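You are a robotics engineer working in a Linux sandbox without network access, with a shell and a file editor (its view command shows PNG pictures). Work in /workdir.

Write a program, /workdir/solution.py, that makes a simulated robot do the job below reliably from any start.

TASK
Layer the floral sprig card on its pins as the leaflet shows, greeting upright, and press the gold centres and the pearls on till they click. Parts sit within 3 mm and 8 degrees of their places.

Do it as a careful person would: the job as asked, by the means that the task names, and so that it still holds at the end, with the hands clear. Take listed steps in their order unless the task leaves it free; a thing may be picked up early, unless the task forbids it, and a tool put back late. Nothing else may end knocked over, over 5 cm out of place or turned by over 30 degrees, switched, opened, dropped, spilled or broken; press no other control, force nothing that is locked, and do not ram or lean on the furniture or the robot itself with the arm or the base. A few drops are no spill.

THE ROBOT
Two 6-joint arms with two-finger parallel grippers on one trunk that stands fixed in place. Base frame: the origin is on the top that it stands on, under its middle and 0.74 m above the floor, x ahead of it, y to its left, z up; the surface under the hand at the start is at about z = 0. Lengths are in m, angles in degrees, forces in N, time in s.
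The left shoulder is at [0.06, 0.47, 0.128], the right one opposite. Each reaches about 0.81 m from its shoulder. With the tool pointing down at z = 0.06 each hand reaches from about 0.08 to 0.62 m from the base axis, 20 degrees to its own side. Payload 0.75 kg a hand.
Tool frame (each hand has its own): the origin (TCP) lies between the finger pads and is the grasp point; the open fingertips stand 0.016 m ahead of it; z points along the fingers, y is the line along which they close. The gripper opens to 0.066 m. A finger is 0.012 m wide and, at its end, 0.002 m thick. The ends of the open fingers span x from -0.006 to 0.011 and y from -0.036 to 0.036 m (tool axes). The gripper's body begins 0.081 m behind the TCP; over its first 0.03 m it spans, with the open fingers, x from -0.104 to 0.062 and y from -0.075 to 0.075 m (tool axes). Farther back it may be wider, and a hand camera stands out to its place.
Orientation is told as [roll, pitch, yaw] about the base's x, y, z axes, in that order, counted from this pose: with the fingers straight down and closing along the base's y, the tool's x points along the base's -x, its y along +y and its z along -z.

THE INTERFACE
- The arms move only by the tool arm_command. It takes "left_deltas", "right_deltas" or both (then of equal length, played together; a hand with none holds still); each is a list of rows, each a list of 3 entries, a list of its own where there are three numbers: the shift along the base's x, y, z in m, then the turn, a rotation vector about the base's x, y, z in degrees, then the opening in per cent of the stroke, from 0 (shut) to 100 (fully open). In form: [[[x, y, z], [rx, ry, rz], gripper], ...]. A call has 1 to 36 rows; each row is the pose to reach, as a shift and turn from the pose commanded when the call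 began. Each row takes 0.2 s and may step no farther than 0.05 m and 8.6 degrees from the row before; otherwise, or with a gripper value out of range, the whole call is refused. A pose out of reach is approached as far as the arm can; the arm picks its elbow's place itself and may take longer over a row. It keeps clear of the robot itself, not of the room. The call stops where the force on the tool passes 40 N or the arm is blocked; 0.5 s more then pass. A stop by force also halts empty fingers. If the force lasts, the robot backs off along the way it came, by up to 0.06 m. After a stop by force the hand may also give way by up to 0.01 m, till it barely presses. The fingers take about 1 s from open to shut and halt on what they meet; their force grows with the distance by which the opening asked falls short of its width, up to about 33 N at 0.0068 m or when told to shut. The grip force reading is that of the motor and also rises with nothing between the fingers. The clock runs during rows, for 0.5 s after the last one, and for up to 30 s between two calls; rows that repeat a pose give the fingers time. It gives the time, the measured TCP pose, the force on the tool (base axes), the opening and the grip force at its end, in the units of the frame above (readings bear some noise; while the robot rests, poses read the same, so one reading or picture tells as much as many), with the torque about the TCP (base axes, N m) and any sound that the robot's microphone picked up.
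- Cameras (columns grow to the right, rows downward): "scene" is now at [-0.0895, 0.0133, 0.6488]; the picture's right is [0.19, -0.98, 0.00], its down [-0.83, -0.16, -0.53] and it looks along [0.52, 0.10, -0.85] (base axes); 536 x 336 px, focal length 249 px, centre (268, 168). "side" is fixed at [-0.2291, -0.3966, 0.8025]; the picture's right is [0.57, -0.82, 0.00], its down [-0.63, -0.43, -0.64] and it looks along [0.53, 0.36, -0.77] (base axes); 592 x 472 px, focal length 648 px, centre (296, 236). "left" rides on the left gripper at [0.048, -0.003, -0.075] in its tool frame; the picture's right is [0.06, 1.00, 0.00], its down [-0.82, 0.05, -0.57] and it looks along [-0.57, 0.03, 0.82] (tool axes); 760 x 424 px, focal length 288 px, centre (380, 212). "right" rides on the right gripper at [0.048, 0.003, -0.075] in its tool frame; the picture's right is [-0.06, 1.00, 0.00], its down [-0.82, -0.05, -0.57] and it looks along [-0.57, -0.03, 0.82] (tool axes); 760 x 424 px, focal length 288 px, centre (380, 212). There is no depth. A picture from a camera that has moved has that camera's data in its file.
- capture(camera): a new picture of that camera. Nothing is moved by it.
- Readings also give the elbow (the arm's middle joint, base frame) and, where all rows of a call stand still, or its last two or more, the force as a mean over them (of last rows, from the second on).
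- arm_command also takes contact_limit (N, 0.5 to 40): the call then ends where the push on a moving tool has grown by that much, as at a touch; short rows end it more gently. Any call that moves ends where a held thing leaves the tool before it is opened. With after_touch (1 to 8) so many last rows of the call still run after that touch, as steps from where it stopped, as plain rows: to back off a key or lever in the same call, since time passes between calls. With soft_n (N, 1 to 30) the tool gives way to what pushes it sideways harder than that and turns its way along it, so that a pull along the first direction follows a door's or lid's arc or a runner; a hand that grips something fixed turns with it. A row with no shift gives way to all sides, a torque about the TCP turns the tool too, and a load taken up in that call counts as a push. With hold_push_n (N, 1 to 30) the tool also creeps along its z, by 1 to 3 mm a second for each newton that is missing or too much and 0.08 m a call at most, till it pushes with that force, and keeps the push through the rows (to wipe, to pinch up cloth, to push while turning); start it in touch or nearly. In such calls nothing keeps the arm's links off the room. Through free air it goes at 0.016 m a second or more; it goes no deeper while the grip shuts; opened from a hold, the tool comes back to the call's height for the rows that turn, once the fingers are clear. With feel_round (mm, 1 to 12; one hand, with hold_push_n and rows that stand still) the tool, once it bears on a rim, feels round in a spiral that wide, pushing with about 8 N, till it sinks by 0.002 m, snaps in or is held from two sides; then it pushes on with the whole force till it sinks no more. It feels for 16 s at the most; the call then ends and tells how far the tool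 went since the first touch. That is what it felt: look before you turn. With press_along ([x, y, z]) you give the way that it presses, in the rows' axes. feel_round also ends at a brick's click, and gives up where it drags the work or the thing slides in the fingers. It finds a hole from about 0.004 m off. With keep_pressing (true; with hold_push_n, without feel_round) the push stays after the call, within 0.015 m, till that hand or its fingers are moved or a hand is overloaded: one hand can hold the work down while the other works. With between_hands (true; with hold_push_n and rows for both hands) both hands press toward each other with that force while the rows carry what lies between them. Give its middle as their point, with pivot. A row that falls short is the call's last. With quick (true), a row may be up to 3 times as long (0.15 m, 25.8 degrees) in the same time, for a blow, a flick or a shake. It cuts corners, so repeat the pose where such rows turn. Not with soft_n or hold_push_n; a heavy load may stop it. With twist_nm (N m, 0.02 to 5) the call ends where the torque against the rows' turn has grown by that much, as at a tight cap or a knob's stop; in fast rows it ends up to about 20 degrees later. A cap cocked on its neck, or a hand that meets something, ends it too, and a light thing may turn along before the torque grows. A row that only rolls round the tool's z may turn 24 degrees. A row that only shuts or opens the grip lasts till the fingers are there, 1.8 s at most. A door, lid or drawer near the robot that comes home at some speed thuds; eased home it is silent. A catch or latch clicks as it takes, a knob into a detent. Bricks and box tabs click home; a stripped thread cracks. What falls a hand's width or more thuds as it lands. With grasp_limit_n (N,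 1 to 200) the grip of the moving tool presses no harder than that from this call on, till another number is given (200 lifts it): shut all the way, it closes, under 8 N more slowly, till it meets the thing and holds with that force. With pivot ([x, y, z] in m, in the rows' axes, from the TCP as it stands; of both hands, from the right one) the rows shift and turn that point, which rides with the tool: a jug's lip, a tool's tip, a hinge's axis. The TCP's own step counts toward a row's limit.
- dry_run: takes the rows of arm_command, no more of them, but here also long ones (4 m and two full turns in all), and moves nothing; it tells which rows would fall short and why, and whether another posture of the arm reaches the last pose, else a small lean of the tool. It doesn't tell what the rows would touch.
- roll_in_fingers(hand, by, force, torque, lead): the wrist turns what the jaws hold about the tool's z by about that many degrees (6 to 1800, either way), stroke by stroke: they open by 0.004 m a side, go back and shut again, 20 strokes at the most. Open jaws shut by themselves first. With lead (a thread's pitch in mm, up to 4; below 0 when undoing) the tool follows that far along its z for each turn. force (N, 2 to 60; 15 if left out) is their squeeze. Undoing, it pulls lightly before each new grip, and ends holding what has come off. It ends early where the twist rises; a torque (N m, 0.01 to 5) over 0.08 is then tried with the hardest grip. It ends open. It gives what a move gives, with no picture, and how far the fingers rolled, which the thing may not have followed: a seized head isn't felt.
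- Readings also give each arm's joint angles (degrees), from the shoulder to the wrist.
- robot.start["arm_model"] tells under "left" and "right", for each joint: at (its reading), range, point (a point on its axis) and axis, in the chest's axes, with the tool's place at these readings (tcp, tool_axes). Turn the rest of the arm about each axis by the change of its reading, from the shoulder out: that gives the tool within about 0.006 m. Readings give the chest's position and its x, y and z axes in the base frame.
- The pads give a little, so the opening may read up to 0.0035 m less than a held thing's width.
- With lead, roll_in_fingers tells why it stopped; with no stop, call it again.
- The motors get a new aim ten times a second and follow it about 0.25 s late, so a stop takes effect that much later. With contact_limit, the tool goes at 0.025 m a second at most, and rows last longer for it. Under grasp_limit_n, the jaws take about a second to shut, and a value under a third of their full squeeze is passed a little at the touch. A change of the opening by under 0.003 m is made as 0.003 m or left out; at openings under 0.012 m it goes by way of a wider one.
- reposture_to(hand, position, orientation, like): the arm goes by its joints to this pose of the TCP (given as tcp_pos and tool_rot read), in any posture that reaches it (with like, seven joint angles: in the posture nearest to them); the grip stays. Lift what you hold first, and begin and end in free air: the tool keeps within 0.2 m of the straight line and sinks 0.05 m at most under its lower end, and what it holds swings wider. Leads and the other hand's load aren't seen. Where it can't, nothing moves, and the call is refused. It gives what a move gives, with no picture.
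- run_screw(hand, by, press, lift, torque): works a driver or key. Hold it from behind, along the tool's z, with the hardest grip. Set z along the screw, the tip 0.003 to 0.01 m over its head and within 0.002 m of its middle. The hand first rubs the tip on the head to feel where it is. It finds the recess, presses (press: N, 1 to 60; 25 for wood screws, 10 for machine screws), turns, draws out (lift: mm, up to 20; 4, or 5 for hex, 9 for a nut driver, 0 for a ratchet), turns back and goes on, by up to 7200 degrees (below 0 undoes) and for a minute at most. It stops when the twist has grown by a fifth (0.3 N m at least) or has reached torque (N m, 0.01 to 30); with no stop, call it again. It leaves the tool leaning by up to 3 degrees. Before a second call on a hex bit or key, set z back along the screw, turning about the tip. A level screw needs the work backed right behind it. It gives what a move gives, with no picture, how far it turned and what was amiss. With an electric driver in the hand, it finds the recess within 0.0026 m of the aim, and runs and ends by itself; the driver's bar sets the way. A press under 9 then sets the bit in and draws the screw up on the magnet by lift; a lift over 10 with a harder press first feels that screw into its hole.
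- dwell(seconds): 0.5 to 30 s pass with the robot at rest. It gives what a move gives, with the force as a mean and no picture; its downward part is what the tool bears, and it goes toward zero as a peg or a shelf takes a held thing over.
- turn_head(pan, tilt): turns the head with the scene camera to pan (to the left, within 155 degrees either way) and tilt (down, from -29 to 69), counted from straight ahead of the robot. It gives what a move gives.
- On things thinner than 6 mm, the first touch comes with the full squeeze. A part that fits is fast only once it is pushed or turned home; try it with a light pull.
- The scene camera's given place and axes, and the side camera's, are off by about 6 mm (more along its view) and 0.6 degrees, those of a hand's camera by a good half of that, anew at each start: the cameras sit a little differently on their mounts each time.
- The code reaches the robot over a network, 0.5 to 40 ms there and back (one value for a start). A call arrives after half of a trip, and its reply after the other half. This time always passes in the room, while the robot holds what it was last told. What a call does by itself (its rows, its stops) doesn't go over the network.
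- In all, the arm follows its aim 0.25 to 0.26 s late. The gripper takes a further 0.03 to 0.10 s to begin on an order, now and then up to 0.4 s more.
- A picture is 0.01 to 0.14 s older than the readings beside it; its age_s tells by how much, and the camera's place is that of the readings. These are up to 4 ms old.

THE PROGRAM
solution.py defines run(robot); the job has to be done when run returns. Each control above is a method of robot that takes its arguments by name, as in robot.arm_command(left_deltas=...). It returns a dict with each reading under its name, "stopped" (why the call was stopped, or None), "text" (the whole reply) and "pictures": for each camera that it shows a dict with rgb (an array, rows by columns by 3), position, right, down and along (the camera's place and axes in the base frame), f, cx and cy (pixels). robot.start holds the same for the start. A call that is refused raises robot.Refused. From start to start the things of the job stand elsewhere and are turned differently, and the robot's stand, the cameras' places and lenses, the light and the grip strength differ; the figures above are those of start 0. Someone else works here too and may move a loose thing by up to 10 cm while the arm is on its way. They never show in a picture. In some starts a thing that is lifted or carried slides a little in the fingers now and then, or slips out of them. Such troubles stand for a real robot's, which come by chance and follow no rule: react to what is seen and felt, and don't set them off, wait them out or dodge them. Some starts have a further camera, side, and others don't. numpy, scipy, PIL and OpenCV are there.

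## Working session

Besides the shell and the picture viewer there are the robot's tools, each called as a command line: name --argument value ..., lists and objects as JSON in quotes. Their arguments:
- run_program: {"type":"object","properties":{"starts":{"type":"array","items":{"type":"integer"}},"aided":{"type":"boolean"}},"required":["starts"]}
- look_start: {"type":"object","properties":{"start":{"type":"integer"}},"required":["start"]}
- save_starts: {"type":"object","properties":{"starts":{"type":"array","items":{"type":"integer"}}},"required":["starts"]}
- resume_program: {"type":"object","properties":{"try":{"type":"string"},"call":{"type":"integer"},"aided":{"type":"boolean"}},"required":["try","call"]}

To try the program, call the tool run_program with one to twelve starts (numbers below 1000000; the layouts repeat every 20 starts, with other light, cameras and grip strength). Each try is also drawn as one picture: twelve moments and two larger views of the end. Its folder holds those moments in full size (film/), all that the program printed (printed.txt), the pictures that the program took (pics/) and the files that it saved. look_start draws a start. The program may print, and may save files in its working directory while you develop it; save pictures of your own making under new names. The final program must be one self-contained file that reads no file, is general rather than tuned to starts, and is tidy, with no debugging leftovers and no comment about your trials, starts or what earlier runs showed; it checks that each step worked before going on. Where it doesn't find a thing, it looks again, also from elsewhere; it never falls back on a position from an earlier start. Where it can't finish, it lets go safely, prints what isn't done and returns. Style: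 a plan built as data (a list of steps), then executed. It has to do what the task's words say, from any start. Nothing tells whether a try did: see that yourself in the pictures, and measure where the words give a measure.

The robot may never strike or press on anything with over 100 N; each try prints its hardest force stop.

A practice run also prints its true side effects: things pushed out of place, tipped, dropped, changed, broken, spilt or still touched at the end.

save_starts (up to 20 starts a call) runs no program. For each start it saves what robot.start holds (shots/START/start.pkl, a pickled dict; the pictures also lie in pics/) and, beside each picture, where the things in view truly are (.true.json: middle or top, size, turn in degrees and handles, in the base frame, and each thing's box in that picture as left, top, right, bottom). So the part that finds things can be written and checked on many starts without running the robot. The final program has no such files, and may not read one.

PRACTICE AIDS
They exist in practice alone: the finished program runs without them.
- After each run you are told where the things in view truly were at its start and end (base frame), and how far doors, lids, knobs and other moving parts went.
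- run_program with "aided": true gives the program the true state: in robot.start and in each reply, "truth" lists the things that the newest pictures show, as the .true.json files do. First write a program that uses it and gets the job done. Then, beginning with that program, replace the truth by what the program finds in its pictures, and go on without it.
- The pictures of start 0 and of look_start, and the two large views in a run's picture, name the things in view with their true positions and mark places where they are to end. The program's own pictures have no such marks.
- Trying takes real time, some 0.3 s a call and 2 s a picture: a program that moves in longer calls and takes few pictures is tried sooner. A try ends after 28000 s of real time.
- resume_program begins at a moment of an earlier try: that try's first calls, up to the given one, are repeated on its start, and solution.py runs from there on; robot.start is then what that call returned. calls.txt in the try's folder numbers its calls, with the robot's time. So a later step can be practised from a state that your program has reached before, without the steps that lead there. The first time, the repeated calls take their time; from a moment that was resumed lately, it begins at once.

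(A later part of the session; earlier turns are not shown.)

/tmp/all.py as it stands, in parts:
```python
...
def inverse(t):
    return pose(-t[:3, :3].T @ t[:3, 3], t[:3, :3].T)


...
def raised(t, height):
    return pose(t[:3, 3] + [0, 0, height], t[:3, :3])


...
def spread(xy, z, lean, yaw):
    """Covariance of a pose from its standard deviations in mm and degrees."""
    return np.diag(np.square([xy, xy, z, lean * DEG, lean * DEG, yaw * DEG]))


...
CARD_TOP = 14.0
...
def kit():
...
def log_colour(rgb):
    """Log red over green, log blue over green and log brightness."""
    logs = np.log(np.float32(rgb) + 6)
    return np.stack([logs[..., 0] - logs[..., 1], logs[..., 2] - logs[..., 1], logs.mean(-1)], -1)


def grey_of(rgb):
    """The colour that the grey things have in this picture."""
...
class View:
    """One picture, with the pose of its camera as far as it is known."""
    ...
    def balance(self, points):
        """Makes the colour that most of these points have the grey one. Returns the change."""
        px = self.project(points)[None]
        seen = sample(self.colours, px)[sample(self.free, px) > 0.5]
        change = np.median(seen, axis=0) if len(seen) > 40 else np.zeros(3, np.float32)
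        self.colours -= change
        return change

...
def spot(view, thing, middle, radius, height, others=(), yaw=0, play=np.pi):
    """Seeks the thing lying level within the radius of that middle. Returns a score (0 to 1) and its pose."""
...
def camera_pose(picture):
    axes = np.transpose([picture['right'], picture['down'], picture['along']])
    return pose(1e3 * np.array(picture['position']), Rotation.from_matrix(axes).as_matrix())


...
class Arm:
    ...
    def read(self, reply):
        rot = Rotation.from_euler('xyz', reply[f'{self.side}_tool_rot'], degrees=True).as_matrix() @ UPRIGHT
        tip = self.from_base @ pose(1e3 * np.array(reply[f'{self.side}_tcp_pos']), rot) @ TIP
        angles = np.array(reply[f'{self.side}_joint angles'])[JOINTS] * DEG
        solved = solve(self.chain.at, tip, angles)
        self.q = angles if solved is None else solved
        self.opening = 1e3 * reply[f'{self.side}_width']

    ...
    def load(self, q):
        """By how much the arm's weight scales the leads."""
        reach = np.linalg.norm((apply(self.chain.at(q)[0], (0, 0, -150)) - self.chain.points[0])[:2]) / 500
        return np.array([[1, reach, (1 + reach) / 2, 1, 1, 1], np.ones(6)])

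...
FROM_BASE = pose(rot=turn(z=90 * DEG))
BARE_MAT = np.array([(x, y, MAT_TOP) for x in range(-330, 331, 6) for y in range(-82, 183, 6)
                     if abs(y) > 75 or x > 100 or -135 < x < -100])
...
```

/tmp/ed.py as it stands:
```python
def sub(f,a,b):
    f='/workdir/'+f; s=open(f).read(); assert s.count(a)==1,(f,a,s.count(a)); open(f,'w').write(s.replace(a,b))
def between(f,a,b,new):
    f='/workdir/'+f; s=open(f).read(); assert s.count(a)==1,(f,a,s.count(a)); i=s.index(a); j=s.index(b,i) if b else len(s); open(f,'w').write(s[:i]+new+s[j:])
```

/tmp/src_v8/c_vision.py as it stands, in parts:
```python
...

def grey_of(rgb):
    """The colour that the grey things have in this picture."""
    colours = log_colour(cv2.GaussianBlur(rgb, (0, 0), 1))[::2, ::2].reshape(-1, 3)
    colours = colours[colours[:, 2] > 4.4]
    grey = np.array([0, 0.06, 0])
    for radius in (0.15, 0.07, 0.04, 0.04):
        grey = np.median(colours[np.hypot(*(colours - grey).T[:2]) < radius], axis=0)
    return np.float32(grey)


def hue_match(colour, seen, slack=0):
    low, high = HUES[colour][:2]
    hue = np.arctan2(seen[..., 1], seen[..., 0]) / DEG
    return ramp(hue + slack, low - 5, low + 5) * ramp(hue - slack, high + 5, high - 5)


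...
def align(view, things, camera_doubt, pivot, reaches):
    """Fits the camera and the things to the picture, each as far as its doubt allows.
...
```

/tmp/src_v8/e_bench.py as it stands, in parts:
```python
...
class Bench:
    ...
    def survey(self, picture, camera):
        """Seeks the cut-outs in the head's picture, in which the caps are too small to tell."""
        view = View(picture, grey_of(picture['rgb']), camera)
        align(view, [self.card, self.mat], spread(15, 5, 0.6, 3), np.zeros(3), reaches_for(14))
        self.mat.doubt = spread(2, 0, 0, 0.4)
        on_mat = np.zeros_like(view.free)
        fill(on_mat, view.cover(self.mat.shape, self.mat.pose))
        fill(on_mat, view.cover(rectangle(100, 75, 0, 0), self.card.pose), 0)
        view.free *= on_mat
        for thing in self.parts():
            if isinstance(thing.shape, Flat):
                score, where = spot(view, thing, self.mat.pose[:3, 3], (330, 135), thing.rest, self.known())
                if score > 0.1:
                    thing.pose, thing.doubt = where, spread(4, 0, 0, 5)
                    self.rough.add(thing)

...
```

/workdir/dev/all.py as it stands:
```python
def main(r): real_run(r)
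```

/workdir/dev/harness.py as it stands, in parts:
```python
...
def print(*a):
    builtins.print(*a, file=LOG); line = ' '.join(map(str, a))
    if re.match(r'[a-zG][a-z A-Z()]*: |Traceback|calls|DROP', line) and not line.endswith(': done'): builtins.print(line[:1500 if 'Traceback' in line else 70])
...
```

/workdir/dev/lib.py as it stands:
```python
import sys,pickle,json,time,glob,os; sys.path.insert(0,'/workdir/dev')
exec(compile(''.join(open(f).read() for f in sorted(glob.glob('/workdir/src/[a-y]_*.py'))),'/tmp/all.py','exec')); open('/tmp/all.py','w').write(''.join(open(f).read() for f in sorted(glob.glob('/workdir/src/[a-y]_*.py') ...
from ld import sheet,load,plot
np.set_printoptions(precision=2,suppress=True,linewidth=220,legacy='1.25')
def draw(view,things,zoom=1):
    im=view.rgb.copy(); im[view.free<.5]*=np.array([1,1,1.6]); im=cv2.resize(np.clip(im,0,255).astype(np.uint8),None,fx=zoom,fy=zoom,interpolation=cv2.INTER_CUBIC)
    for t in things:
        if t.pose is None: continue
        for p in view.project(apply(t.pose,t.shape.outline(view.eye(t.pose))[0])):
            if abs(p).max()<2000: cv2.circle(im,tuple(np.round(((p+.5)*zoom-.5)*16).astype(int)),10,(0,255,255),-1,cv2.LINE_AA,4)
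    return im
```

```bash
cd /workdir; cat > dev/t_grey.py <<'EOF'
exec(open('/workdir/dev/lib.py').read())
def grey2(rgb, share=0.3):
    colours = log_colour(cv2.GaussianBlur(rgb, (0, 0), 1))[::4, ::4].reshape(-1, 3)
    colours = colours[colours[:, 2] > 4.4]
    tree = cKDTree(colours[:, :2])
    crowd = tree.query_ball_point(colours[:, :2], 0.03, return_length=True)
    common = colours[crowd > share * crowd.max()]
    grey = common[np.argmax(common @ [-1, 1, 0])]
    for radius in (0.05, 0.04, 0.04):
        grey = np.median(colours[np.hypot(*(colours - grey).T[:2]) < radius], axis=0)
    return np.float32(grey)
ims=[]
for f in sorted(glob.glob('/workdir/runs/0[23][08]_*/pics/00[3-9]_scene.png')):
    j=json.load(open(f[:-3]+'json')); rgb=cv2.imread(f)[...,::-1].copy(); ims.append(rgb)
    p=dict(rgb=rgb,**j)
    view=View(p,grey_of(rgb),FROM_BASE@camera_pose(p)); K=kit()
    sc,where=spot(view,K['card'],np.array([0,300]),(350,250),CARD_TOP); view.camera=inverse(raised(where,-CARD_TOP))@view.camera
    true=grey_of(rgb)+view.balance(BARE_MAT)
    print(f.split('/')[3],true,(grey_of(rgb)-true)[:2],(grey2(rgb)-true)[:2],(grey2(rgb,.15)-true)[:2])
W=np.vstack([np.hstack([cv2.resize(i,None,fx=.45,fy=.45) for i in ims[k:k+6]]) for k in range(0,30,6)]); cv2.imwrite('/workdir/v/s.png',W[...,::-1])
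EOF
python3 dev/t_grey.py
```

```text
028_start22 [0.03 0.03 4.96] [ 0.04 -0.03] [ 0.01 -0.01] [ 0.01 -0.01]
028_start23 [0.03 0.03 5.  ] [ 0.04 -0.03] [ 0.02 -0.01] [ 0.02 -0.01]
028_start24 [0.   0.05 4.99] [ 0.04 -0.03] [ 0.01 -0.01] [ 0.01 -0.01]
028_start26 [-0.03  0.07  4.97] [ 0.04 -0.02] [ 0.04 -0.02] [ 0.04 -0.02]
028_start29 [-0.01  0.06  4.98] [ 0.04 -0.03] [ 0.02 -0.02] [ 0.02 -0.02]
028_start30 [-0.02  0.07  5.03] [ 0.04 -0.03] [ 0.04 -0.03] [ 0.03 -0.02]
028_start32 [-0.04  0.07  4.97] [ 0.05 -0.03] [ 0.01 -0.01] [ 0.01 -0.01]
028_start34 [-0.04  0.08  4.89] [ 0.04 -0.03] [ 0.04 -0.02] [ 0.02 -0.02]
028_start35 [0.   0.07 5.02] [ 0.05 -0.04] [ 0.   -0.01] [ 0.   -0.01]
028_start36 [0.01 0.07 4.91] [ 0.05 -0.04] [ 0.   -0.01] [ 0.   -0.01]
030_start37 [0.05 0.03 4.98] [ 0.04 -0.02] [ 0.04 -0.02] [ 0.03 -0.02]
030_start38 [-0.03  0.09  5.05] [ 0.05 -0.03] [ 0.   -0.01] [ 0.   -0.01]
030_start39 [-0.01  0.07  5.08] [ 0.04 -0.03] [ 0.02 -0.02] [ 0.01 -0.02]
030_start40 [0.03 0.04 4.93] [ 0.04 -0.03] [ 0.01 -0.01] [ 0.01 -0.01]
030_start41 [0.   0.05 4.97] [ 0.04 -0.02] [ 0.04 -0.02] [ 0.04 -0.02]
030_start42 [0.01 0.08 5.07] [ 0.04 -0.03] [ 0.03 -0.02] [ 0.03 -0.02]
030_start43 [-0.02  0.08  5.02] [ 0.05 -0.04] [ 0.   -0.01] [ 0.   -0.01]
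030_start44 [-0.    0.08  5.02] [ 0.05 -0.03] [ 0.02 -0.02] [ 0.02 -0.02]
030_start45 [ 0.05 -0.01  4.92] [ 0.04 -0.03] [ 0.01 -0.01] [ 0.01 -0.01]
030_start46 [0.01 0.07 4.98] [ 0.04 -0.03] [ 0.02 -0.01] [ 0.02 -0.01]
030_start47 [-0.02  0.08  5.  ] [ 0.05 -0.03] [ 0.   -0.01] [ 0.   -0.01]
030_start48 [-0.03  0.08  4.96] [ 0.04 -0.02] [ 0.04 -0.02] [ 0.04 -0.02]
038_start49 [0.01 0.06 5.08] [ 0.04 -0.03] [ 0.03 -0.02] [ 0.03 -0.02]
038_start50 [-0.2   0.21  4.98] [ 0.16 -0.28] [ 0.05 -0.03] [ 0.04 -0.03]
038_start51 [0.   0.07 4.95] [ 0.04 -0.02] [ 0.04 -0.02] [ 0.04 -0.02]
038_start52 [-0.04  0.05  4.89] [ 0.05 -0.03] [ 0.   -0.01] [ 0.   -0.01]
038_start53 [0.   0.05 4.91] [ 0.04 -0.03] [ 0.03 -0.02] [ 0.03 -0.02]
038_start54 [0.04 0.01 4.91] [ 0.04 -0.03] [ 0.02 -0.01] [ 0.02 -0.01]
038_start55 [0.07 0.02 4.94] [ 0.04 -0.03] [ 0.04 -0.02] [ 0.03 -0.02]
038_start56 [-0.04  0.09  5.04] [ 0.04 -0.03] [ 0.04 -0.02] [ 0.03 -0.02]
038_start57 [-0.04  0.09  4.94] [ 0.04 -0.03] [ 0.04 -0.03] [ 0.04 -0.02]
038_start62 [-0.01  0.06  5.02] [ 0.05 -0.04] [ 0.01 -0.01] [ 0.01 -0.01]
038_start64 [0.03 0.05 5.03] [ 0.04 -0.03] [ 0.01 -0.02] [ 0.01 -0.02]
038_start67 [-0.07  0.11  5.02] [ 0.05 -0.04] [ 0.   -0.01] [ 0.   -0.01]
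```

View /workdir/v/s.png

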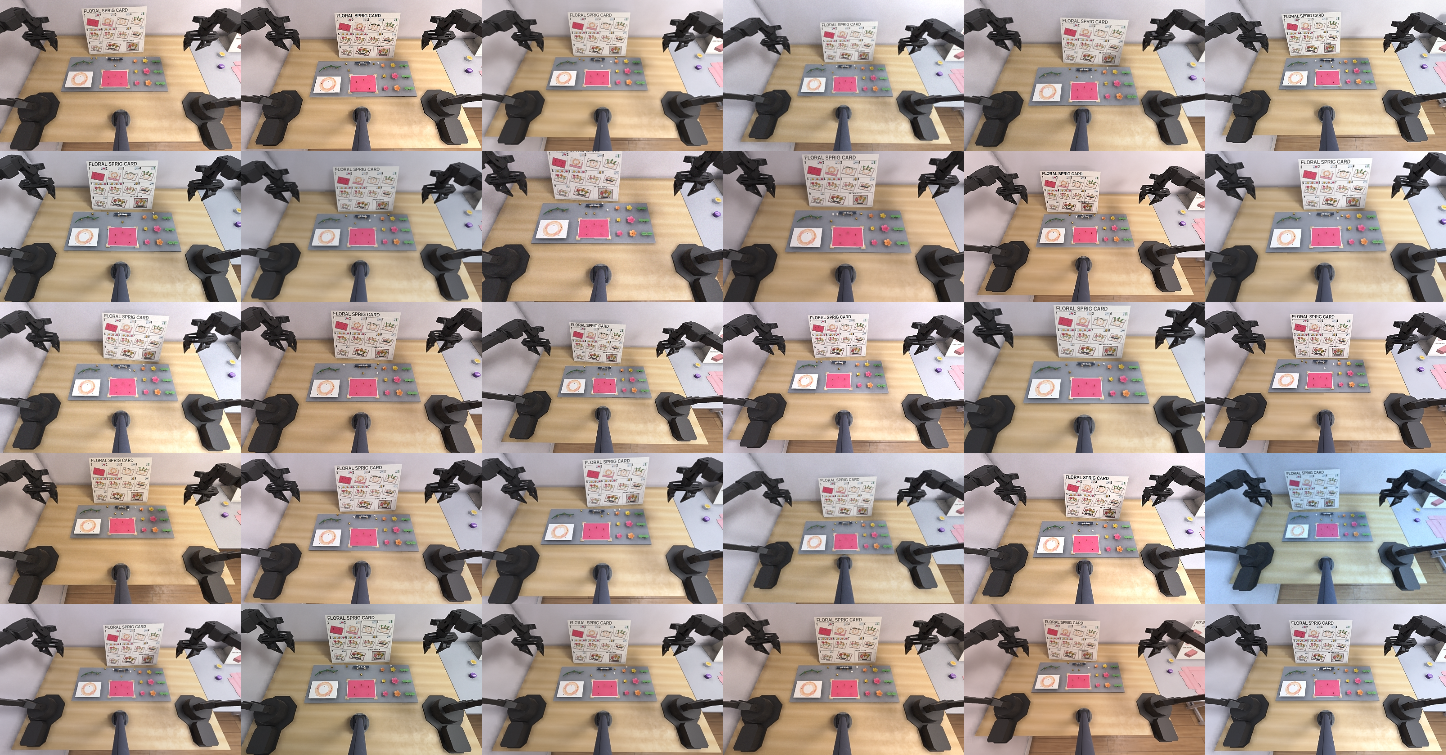

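save_starts --starts '[100,101,102,103,104,105,106,107,108,109,110,111,112,113,114,115,116,117,118,119]'

```text
shots/100: start.pkl, pics/000_scene.true.json, pics/000_right.true.json, pics/000_left.true.json, pics/000_side.true.json
shots/101: start.pkl, pics/000_scene.true.json, pics/000_right.true.json, pics/000_left.true.json, pics/000_side.true.json
shots/102: start.pkl, pics/000_scene.true.json, pics/000_right.true.json, pics/000_left.true.json, pics/000_side.true.json
shots/103: start.pkl, pics/000_scene.true.json, pics/000_right.true.json, pics/000_left.true.json, pics/000_side.true.json
shots/104: start.pkl, pics/000_scene.true.json, pics/000_right.true.json, pics/000_left.true.json, pics/000_side.true.json
shots/105: start.pkl, pics/000_scene.true.json, pics/000_right.true.json, pics/000_left.true.json, pics/000_side.true.json
shots/106: start.pkl, pics/000_scene.true.json, pics/000_right.true.json, pics/000_left.true.json, pics/000_side.true.json
shots/107: start.pkl, pics/000_scene.true.json, pics/000_right.true.json, pics/000_left.true.json, pics/000_side.true.json
shots/108: start.pkl, pics/000_scene.true.json, pics/000_right.true.json, pics/000_left.true.json, pics/000_side.true.json
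shots/109: start.pkl, pics/000_scene.true.json, pics/000_right.true.json, pics/000_left.true.json, pics/000_side.true.json
shots/110: start.pkl, pics/000_scene.true.json, pics/000_right.true.json, pics/000_left.true.json, pics/000_side.true.json
shots/111: start.pkl, pics/000_scene.true.json, pics/000_right.true.json, pics/000_left.true.json, pics/000_side.true.json
shots/112: start.pkl, pics/000_scene.true.json, pics/000_right.true.json, pics/000_left.true.json, pics/000_side.true.json
shots/113: start.pkl, pics/000_scene.true.json, pics/000_right.true.json, pics/000_left.true.json, pics/000_side.true.json
shots/114: start.pkl, pics/000_scene.true.json, pics/000_right.true.json, pics/000_left.true.json, pics/000_side.true.json
shots/115: start.pkl, pics/000_scene.true.json, pics/000_right.true.json, pics/000_left.true.json, pics/000_side.true.json
shots/116: start.pkl, pics/000_scene.true.json, pics/000_right.true.json, pics/000_left.true.json, pics/000_side.true.json
shots/117: start.pkl, pics/000_scene.true.json, pics/000_right.true.json, pics/000_left.true.json, pics/000_side.true.json
shots/118: start.pkl, pics/000_scene.true.json, pics/000_right.true.json, pics/000_left.true.json, pics/000_side.true.json
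shots/119: start.pkl, pics/000_scene.true.json, pics/000_right.true.json, pics/000_left.true.json, pics/000_side.true.json
```

```bash
cd /workdir; ls shots | tr '\n' ' '; diff -r src /tmp/src_v8 && echo same; python3 - <<'EOF'
import cv2,glob,numpy as np
rows=[]
for s in range(100,120):
    ims=[cv2.resize(cv2.imread(f'/workdir/shots/{s}/pics/000_{c}.png'),(180,105),interpolation=cv2.INTER_AREA) for c in ('scene','left')]
    rows.append(np.hstack(ims))
cv2.imwrite('/workdir/v/s.png',np.vstack([np.hstack(rows[k:k+4]) for k in range(0,20,4)]))
EOF
```

```text
0 1 10 100 101 102 103 104 105 106 107 108 109 11 110 111 112 113 114 115 116 117 118 119 12 13 14 15 16 17 18 19 2 3 4 5 6 7 8 9 same
```

View /workdir/v/s.png

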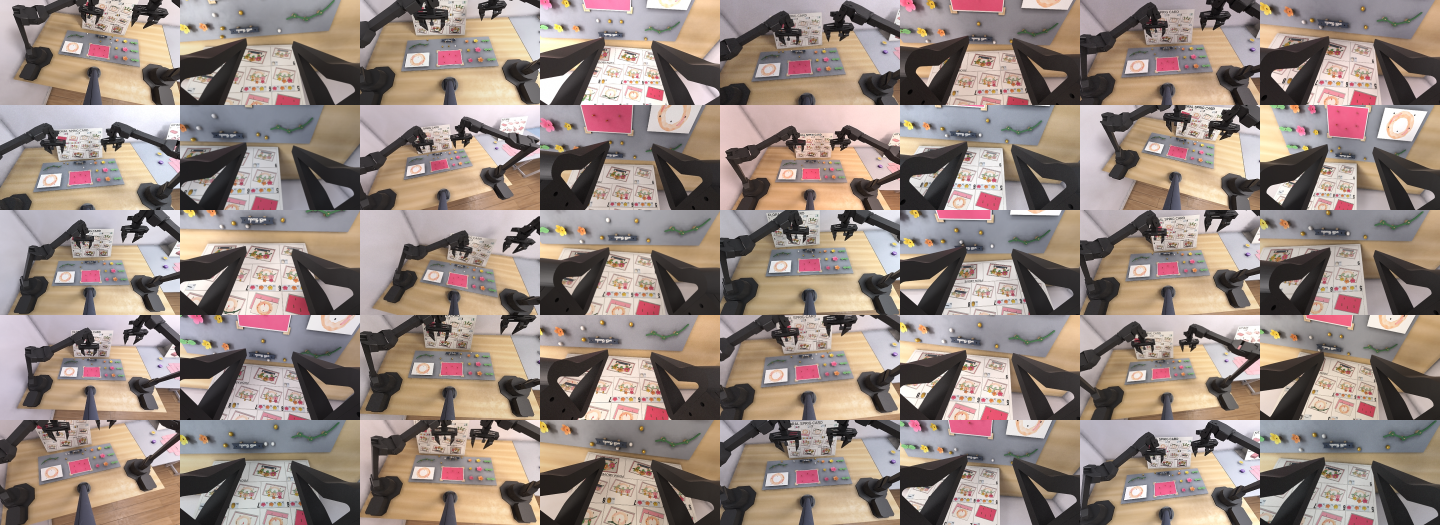

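```bash
cd /workdir; cat > /tmp/e.py <<'EOF'
exec(open('/tmp/ed.py').read())
between('src/c_vision.py','def grey_of(rgb):','def hue_match','''def grey_of(rgb):
    """The colour that the grey things have in this picture: beside the wood, it is the bluest of the common ones."""
    colours = log_colour(cv2.GaussianBlur(rgb, (0, 0), 1))[::6, ::6].reshape(-1, 3)
    colours = colours[colours[:, 2] > np.percentile(colours[:, 2], 90) - 0.8]
    crowds = cKDTree(colours[:, :2]).query_ball_point(colours[:, :2], 0.03, return_length=True)
    grey = max(colours[crowds > 0.2 * crowds.max()], key=lambda colour: colour[1] - colour[0])
    for _ in range(3):
        grey = np.median(colours[np.hypot(*(colours - grey).T[:2]) < 0.04], axis=0)
    return np.float32(grey)


''')
sub('src/e_bench.py','''        align(view, [self.card, self.mat], spread(15, 5, 0.6, 3)''','''        view.balance(BARE_MAT)
        align(view, [self.card, self.mat], spread(15, 5, 0.6, 3)''')
EOF
python3 /tmp/e.py; python3 dev/t_survey.py | cut -c1-150; cat > dev/t_grey2.py <<'EOF'
exec(open('/workdir/dev/lib.py').read())
for d in sorted(glob.glob('/workdir/runs/03[08]_*')):
    b=pickle.load(open(sorted(glob.glob(d+'/ck_*.pkl'),key=lambda f:int(f.split('_')[-1][:-4]))[0],'rb')); out=[]
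    for side in('left','right'):
        f=sorted(glob.glob(d+f'/pics/*_{side}.png'))[1]; rgb=cv2.imread(f)[...,::-1].copy(); g=b['arms'][side]['grey']
        out+= [f.split('/')[-1][:3],g,grey_of(rgb)-g]
    print(d[-11:],*out)
EOF
python3 dev/t_grey2.py
```

```text
028_start22 0.84 [0.04 0.02] [0.69 0.65 0.58 0.43 0.44 0.6  0.35 0.37 0.58 0.57 0.57 0.26] []
028_start23 0.91 [0.04 0.02] [0.75 0.66 0.6  0.48 0.46 0.61 0.39 0.4  0.61 0.57 0.56 0.35] []
028_start24 0.88 [0.02 0.03] [0.66 0.63 0.55 0.45 0.43 0.58 0.37 0.38 0.56 0.54 0.52 0.18] []
028_start26 0.85 [0.01 0.05] [0.69 0.54 0.57 0.48 0.44 0.57 0.38 0.33 0.55 0.51 0.49 0.19] []
028_start29 0.89 [0.02 0.04] [0.69 0.64 0.59 0.5  0.46 0.61 0.4  0.41 0.6  0.57 0.55 0.24] []
028_start30 0.92 [0.   0.05] [0.73 0.69 0.57 0.42 0.43 0.58 0.38 0.36 0.56 0.54 0.52 0.28] []
028_start32 0.9 [-0.03  0.06] [0.74 0.64 0.61 0.51 0.48 0.62 0.42 0.44 0.61 0.6  0.57 0.35] []
028_start34 0.85 [-0.01  0.06] [0.7  0.61 0.58 0.49 0.43 0.59 0.42 0.39 0.58 0.56 0.54 0.22] []
028_start35 0.87 [0.   0.07] [0.75 0.62 0.58 0.45 0.49 0.62 0.4  0.44 0.62 0.6  0.6  0.32] []
028_start36 0.87 [0.01 0.06] [0.68 0.65 0.6  0.52 0.49 0.62 0.45 0.46 0.64 0.62 0.58 0.29] []
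029_start22 0.82 [0.04 0.02] [0.69 0.65 0.58 0.44 0.43 0.6  0.37 0.37 0.59 0.56 0.56 0.26] []
029_start23 0.88 [0.04 0.02] [0.74 0.66 0.6  0.47 0.46 0.62 0.4  0.39 0.6  0.58 0.57 0.34] []
029_start26 0.86 [0.01 0.05] [0.68 0.58 0.57 0.48 0.44 0.57 0.38 0.36 0.55 0.52 0.48 0.17] []
029_start29 0.89 [0.02 0.04] [0.71 0.64 0.59 0.5  0.46 0.61 0.41 0.39 0.61 0.57 0.55 0.26] []
029_start32 0.9 [-0.03  0.06] [0.74 0.64 0.61 0.51 0.47 0.62 0.44 0.44 0.61 0.59 0.56 0.34] []
029_start35 0.87 [0.   0.07] [0.76 0.61 0.58 0.46 0.47 0.62 0.39 0.45 0.62 0.6  0.58 0.32] []
030_start37 0.91 [0.08 0.01] [0.72 0.65 0.58 0.45 0.44 0.6  0.39 0.4  0.59 0.56 0.54 0.3 ] []
030_start38 0.9 [-0.03  0.08] [0.75 0.64 0.59 0.5  0.48 0.61 0.42 0.44 0.61 0.59 0.57 0.3 ] []
030_start39 0.89 [0.   0.06] [0.77 0.65 0.59 0.47 0.46 0.59 0.43 0.41 0.58 0.57 0.55 0.27] []
030_start40 0.89 [0.04 0.03] [0.77 0.66 0.6  0.47 0.49 0.61 0.41 0.42 0.61 0.59 0.58 0.33] []
030_start41 0.87 [0.04 0.03] [0.76 0.66 0.57 0.45 0.44 0.59 0.36 0.37 0.56 0.53 0.5  0.25] []
030_start42 0.93 [0.04 0.06] [0.77 0.64 0.58 0.4  0.43 0.59 0.35 0.37 0.57 0.56 0.56 0.29] []
030_start43 0.87 [-0.02  0.07] [0.71 0.65 0.61 0.5  0.48 0.63 0.43 0.45 0.62 0.61 0.59 0.36] []
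030_start44 0.88 [0.   0.06] [0.7  0.68 0.59 0.45 0.44 0.6  0.35 0.38 0.58 0.57 0.55 0.3 ] []
030_start45 0.88 [ 0.06 -0.02] [0.73 0.62 0.58 0.45 0.44 0.59 0.36 0.37 0.57 0.56 0.55 0.24] []
030_start46 0.9 [0.02 0.06] [0.74 0.67 0.6  0.49 0.46 0.61 0.41 0.42 0.6  0.58 0.56 0.28] []
030_start47 0.85 [-0.02  0.07] [0.76 0.64 0.58 0.45 0.44 0.59 0.39 0.37 0.58 0.56 0.55 0.24] []
030_start48 0.83 [0.   0.06] [0.67 0.6  0.56 0.46 0.4  0.57 0.38 0.36 0.55 0.53 0.5  0.19] []
038_start49 0.92 [0.04 0.04] [0.78 0.69 0.61 0.47 0.45 0.62 0.4  0.38 0.61 0.58 0.55 0.32] []
038_start50 0.82 [-0.16  0.18] [0.62 0.57 0.53 0.46 0.4  0.56 0.35 0.35 0.51 0.48 0.48 0.17] []
038_start51 0.84 [0.04 0.05] [0.74 0.6  0.56 0.47 0.42 0.57 0.4  0.38 0.57 0.54 0.51 0.22] []
038_start52 0.9 [-0.03  0.04] [0.72 0.65 0.61 0.51 0.47 0.62 0.45 0.42 0.62 0.58 0.56 0.34] []
038_start53 0.86 [0.03 0.03] [0.68 0.64 0.58 0.49 0.43 0.59 0.39 0.39 0.59 0.55 0.54 0.25] []
038_start54 0.89 [0.07 0.  ] [0.69 0.63 0.59 0.49 0.46 0.59 0.4  0.41 0.61 0.57 0.55 0.28] []
038_start55 0.88 [0.1 0. ] [0.7  0.6  0.55 0.4  0.39 0.56 0.31 0.34 0.56 0.52 0.51 0.18] []
038_start56 0.87 [-0.01  0.07] [0.72 0.63 0.59 0.47 0.45 0.6  0.39 0.4  0.59 0.55 0.55 0.3 ] []
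038_start57 0.86 [0.   0.07] [0.69 0.62 0.58 0.45 0.42 0.58 0.4  0.36 0.56 0.54 0.51 0.28] []
038_start62 0.84 [-0.    0.05] [0.71 0.64 0.59 0.47 0.44 0.61 0.39 0.41 0.58 0.57 0.56 0.27] []
038_start64 0.87 [0.04 0.04] [0.71 0.59 0.55 0.41 0.42 0.56 0.32 0.34 0.56 0.54 0.52 0.21] []
038_start67 0.86 [-0.07  0.1 ] [0.69 0.64 0.58 0.46 0.48 0.6  0.4  0.42 0.62 0.58 0.58 0.28] []
030_start37 009 [ 0.06 -0.01  5.15] [ 0.   -0.   -0.09] 025 [0.04 0.04 5.15] [ 0.   -0.    0.03]
030_start38 009 [ 0.06 -0.    5.16] [0. 0. 0.] 025 [0.02 0.07 5.01] [-0.    0.    0.11]
030_start39 009 [-0.04  0.06  5.15] [ 0.    0.   -0.09] 025 [0.02 0.04 4.95] [0.   0.   0.03]
030_start40 009 [0.02 0.04 5.  ] [ 0.    0.   -0.02] 025 [0.03 0.04 5.18] [0.   0.   0.01]
030_start41 009 [0.03 0.01 5.06] [0.   0.   0.03] 025 [0.02 0.   5.05] [ 0.   -0.    0.04]
030_start42 009 [0.05 0.06 5.17] [ 0.    0.   -0.22] 024 [0.05 0.07 5.16] [0.   0.   0.01]
030_start43 009 [-0.    0.05  5.05] [0.   0.   0.06] 025 [0.   0.05 5.16] [-0.    0.    0.02]
030_start44 009 [-0.02  0.07  5.15] [0.   0.   0.07] 024 [-0.02  0.03  5.02] [ 0.    0.   -0.01]
030_start45 009 [ 0.04 -0.01  5.06] [-0.    0.    0.12] 025 [0.03 0.   5.1 ] [ 0.   -0.   -0.05]
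030_start46 009 [0.06 0.02 4.91] [ 0.   0.  -0.1] 025 [0.03 0.09 5.08] [ 0.    0.   -0.05]
030_start47 009 [-0.01  0.07  5.18] [ 0.    0.   -0.16] 024 [0.02 0.06 5.08] [ 0.    0.   -0.02]
030_start48 009 [-0.05  0.09  5.04] [ 0.    0.   -0.05] 025 [0.02 0.04 5.14] [0.   0.   0.07]
038_start49 009 [0.01 0.06 5.01] [0.   0.   0.01] 025 [0.04 0.03 5.03] [0.  0.  0.1]
038_start50 009 [-0.03  0.09  5.26] [ 0.    0.   -0.04] 025 [-0.04  0.1   5.15] [0.   0.   0.04]
038_start51 009 [0.02 0.07 5.08] [0.   0.   0.05] 025 [0.05 0.06 5.08] [0.   0.   0.02]
038_start52 009 [0.01 0.01 4.96] [0.   0.   0.04] 024 [-0.03  0.06  4.96] [ 0.    0.   -0.02]
038_start53 009 [ 0.04 -0.01  5.01] [ 0.   -0.    0.16] 025 [0.   0.03 5.03] [-0.    0.    0.04]
038_start54 009 [ 0.04 -0.    5.06] [ 0.    0.   -0.05] 025 [0.01 0.02 5.02] [ 0.    0.   -0.02]
038_start55 009 [0.05 0.01 5.01] [0.   0.   0.09] 024 [0.04 0.04 5.07] [ 0.    0.   -0.02]
038_start56 009 [-0.01  0.06  5.18] [ 0.    0.   -0.06] 025 [0.   0.05 5.13] [ 0.    0.   -0.03]
038_start57 009 [-0.03  0.08  5.07] [0.   0.   0.02] 025 [-0.04  0.1   5.08] [0.   0.   0.06]
038_start62 009 [-0.    0.03  5.09] [0.   0.   0.03] 024 [-0.04  0.06  5.14] [-0.  0.  0.]
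038_start64 009 [-0.22  0.18  5.22] [ 0.    0.   -0.06] 024 [0.04 0.01 5.17] [0.   0.   0.16]
038_start67 009 [0.03 0.04 5.15] [ 0.    0.   -0.08] 024 [-0.    0.08  4.92] [0.   0.   0.11]
```

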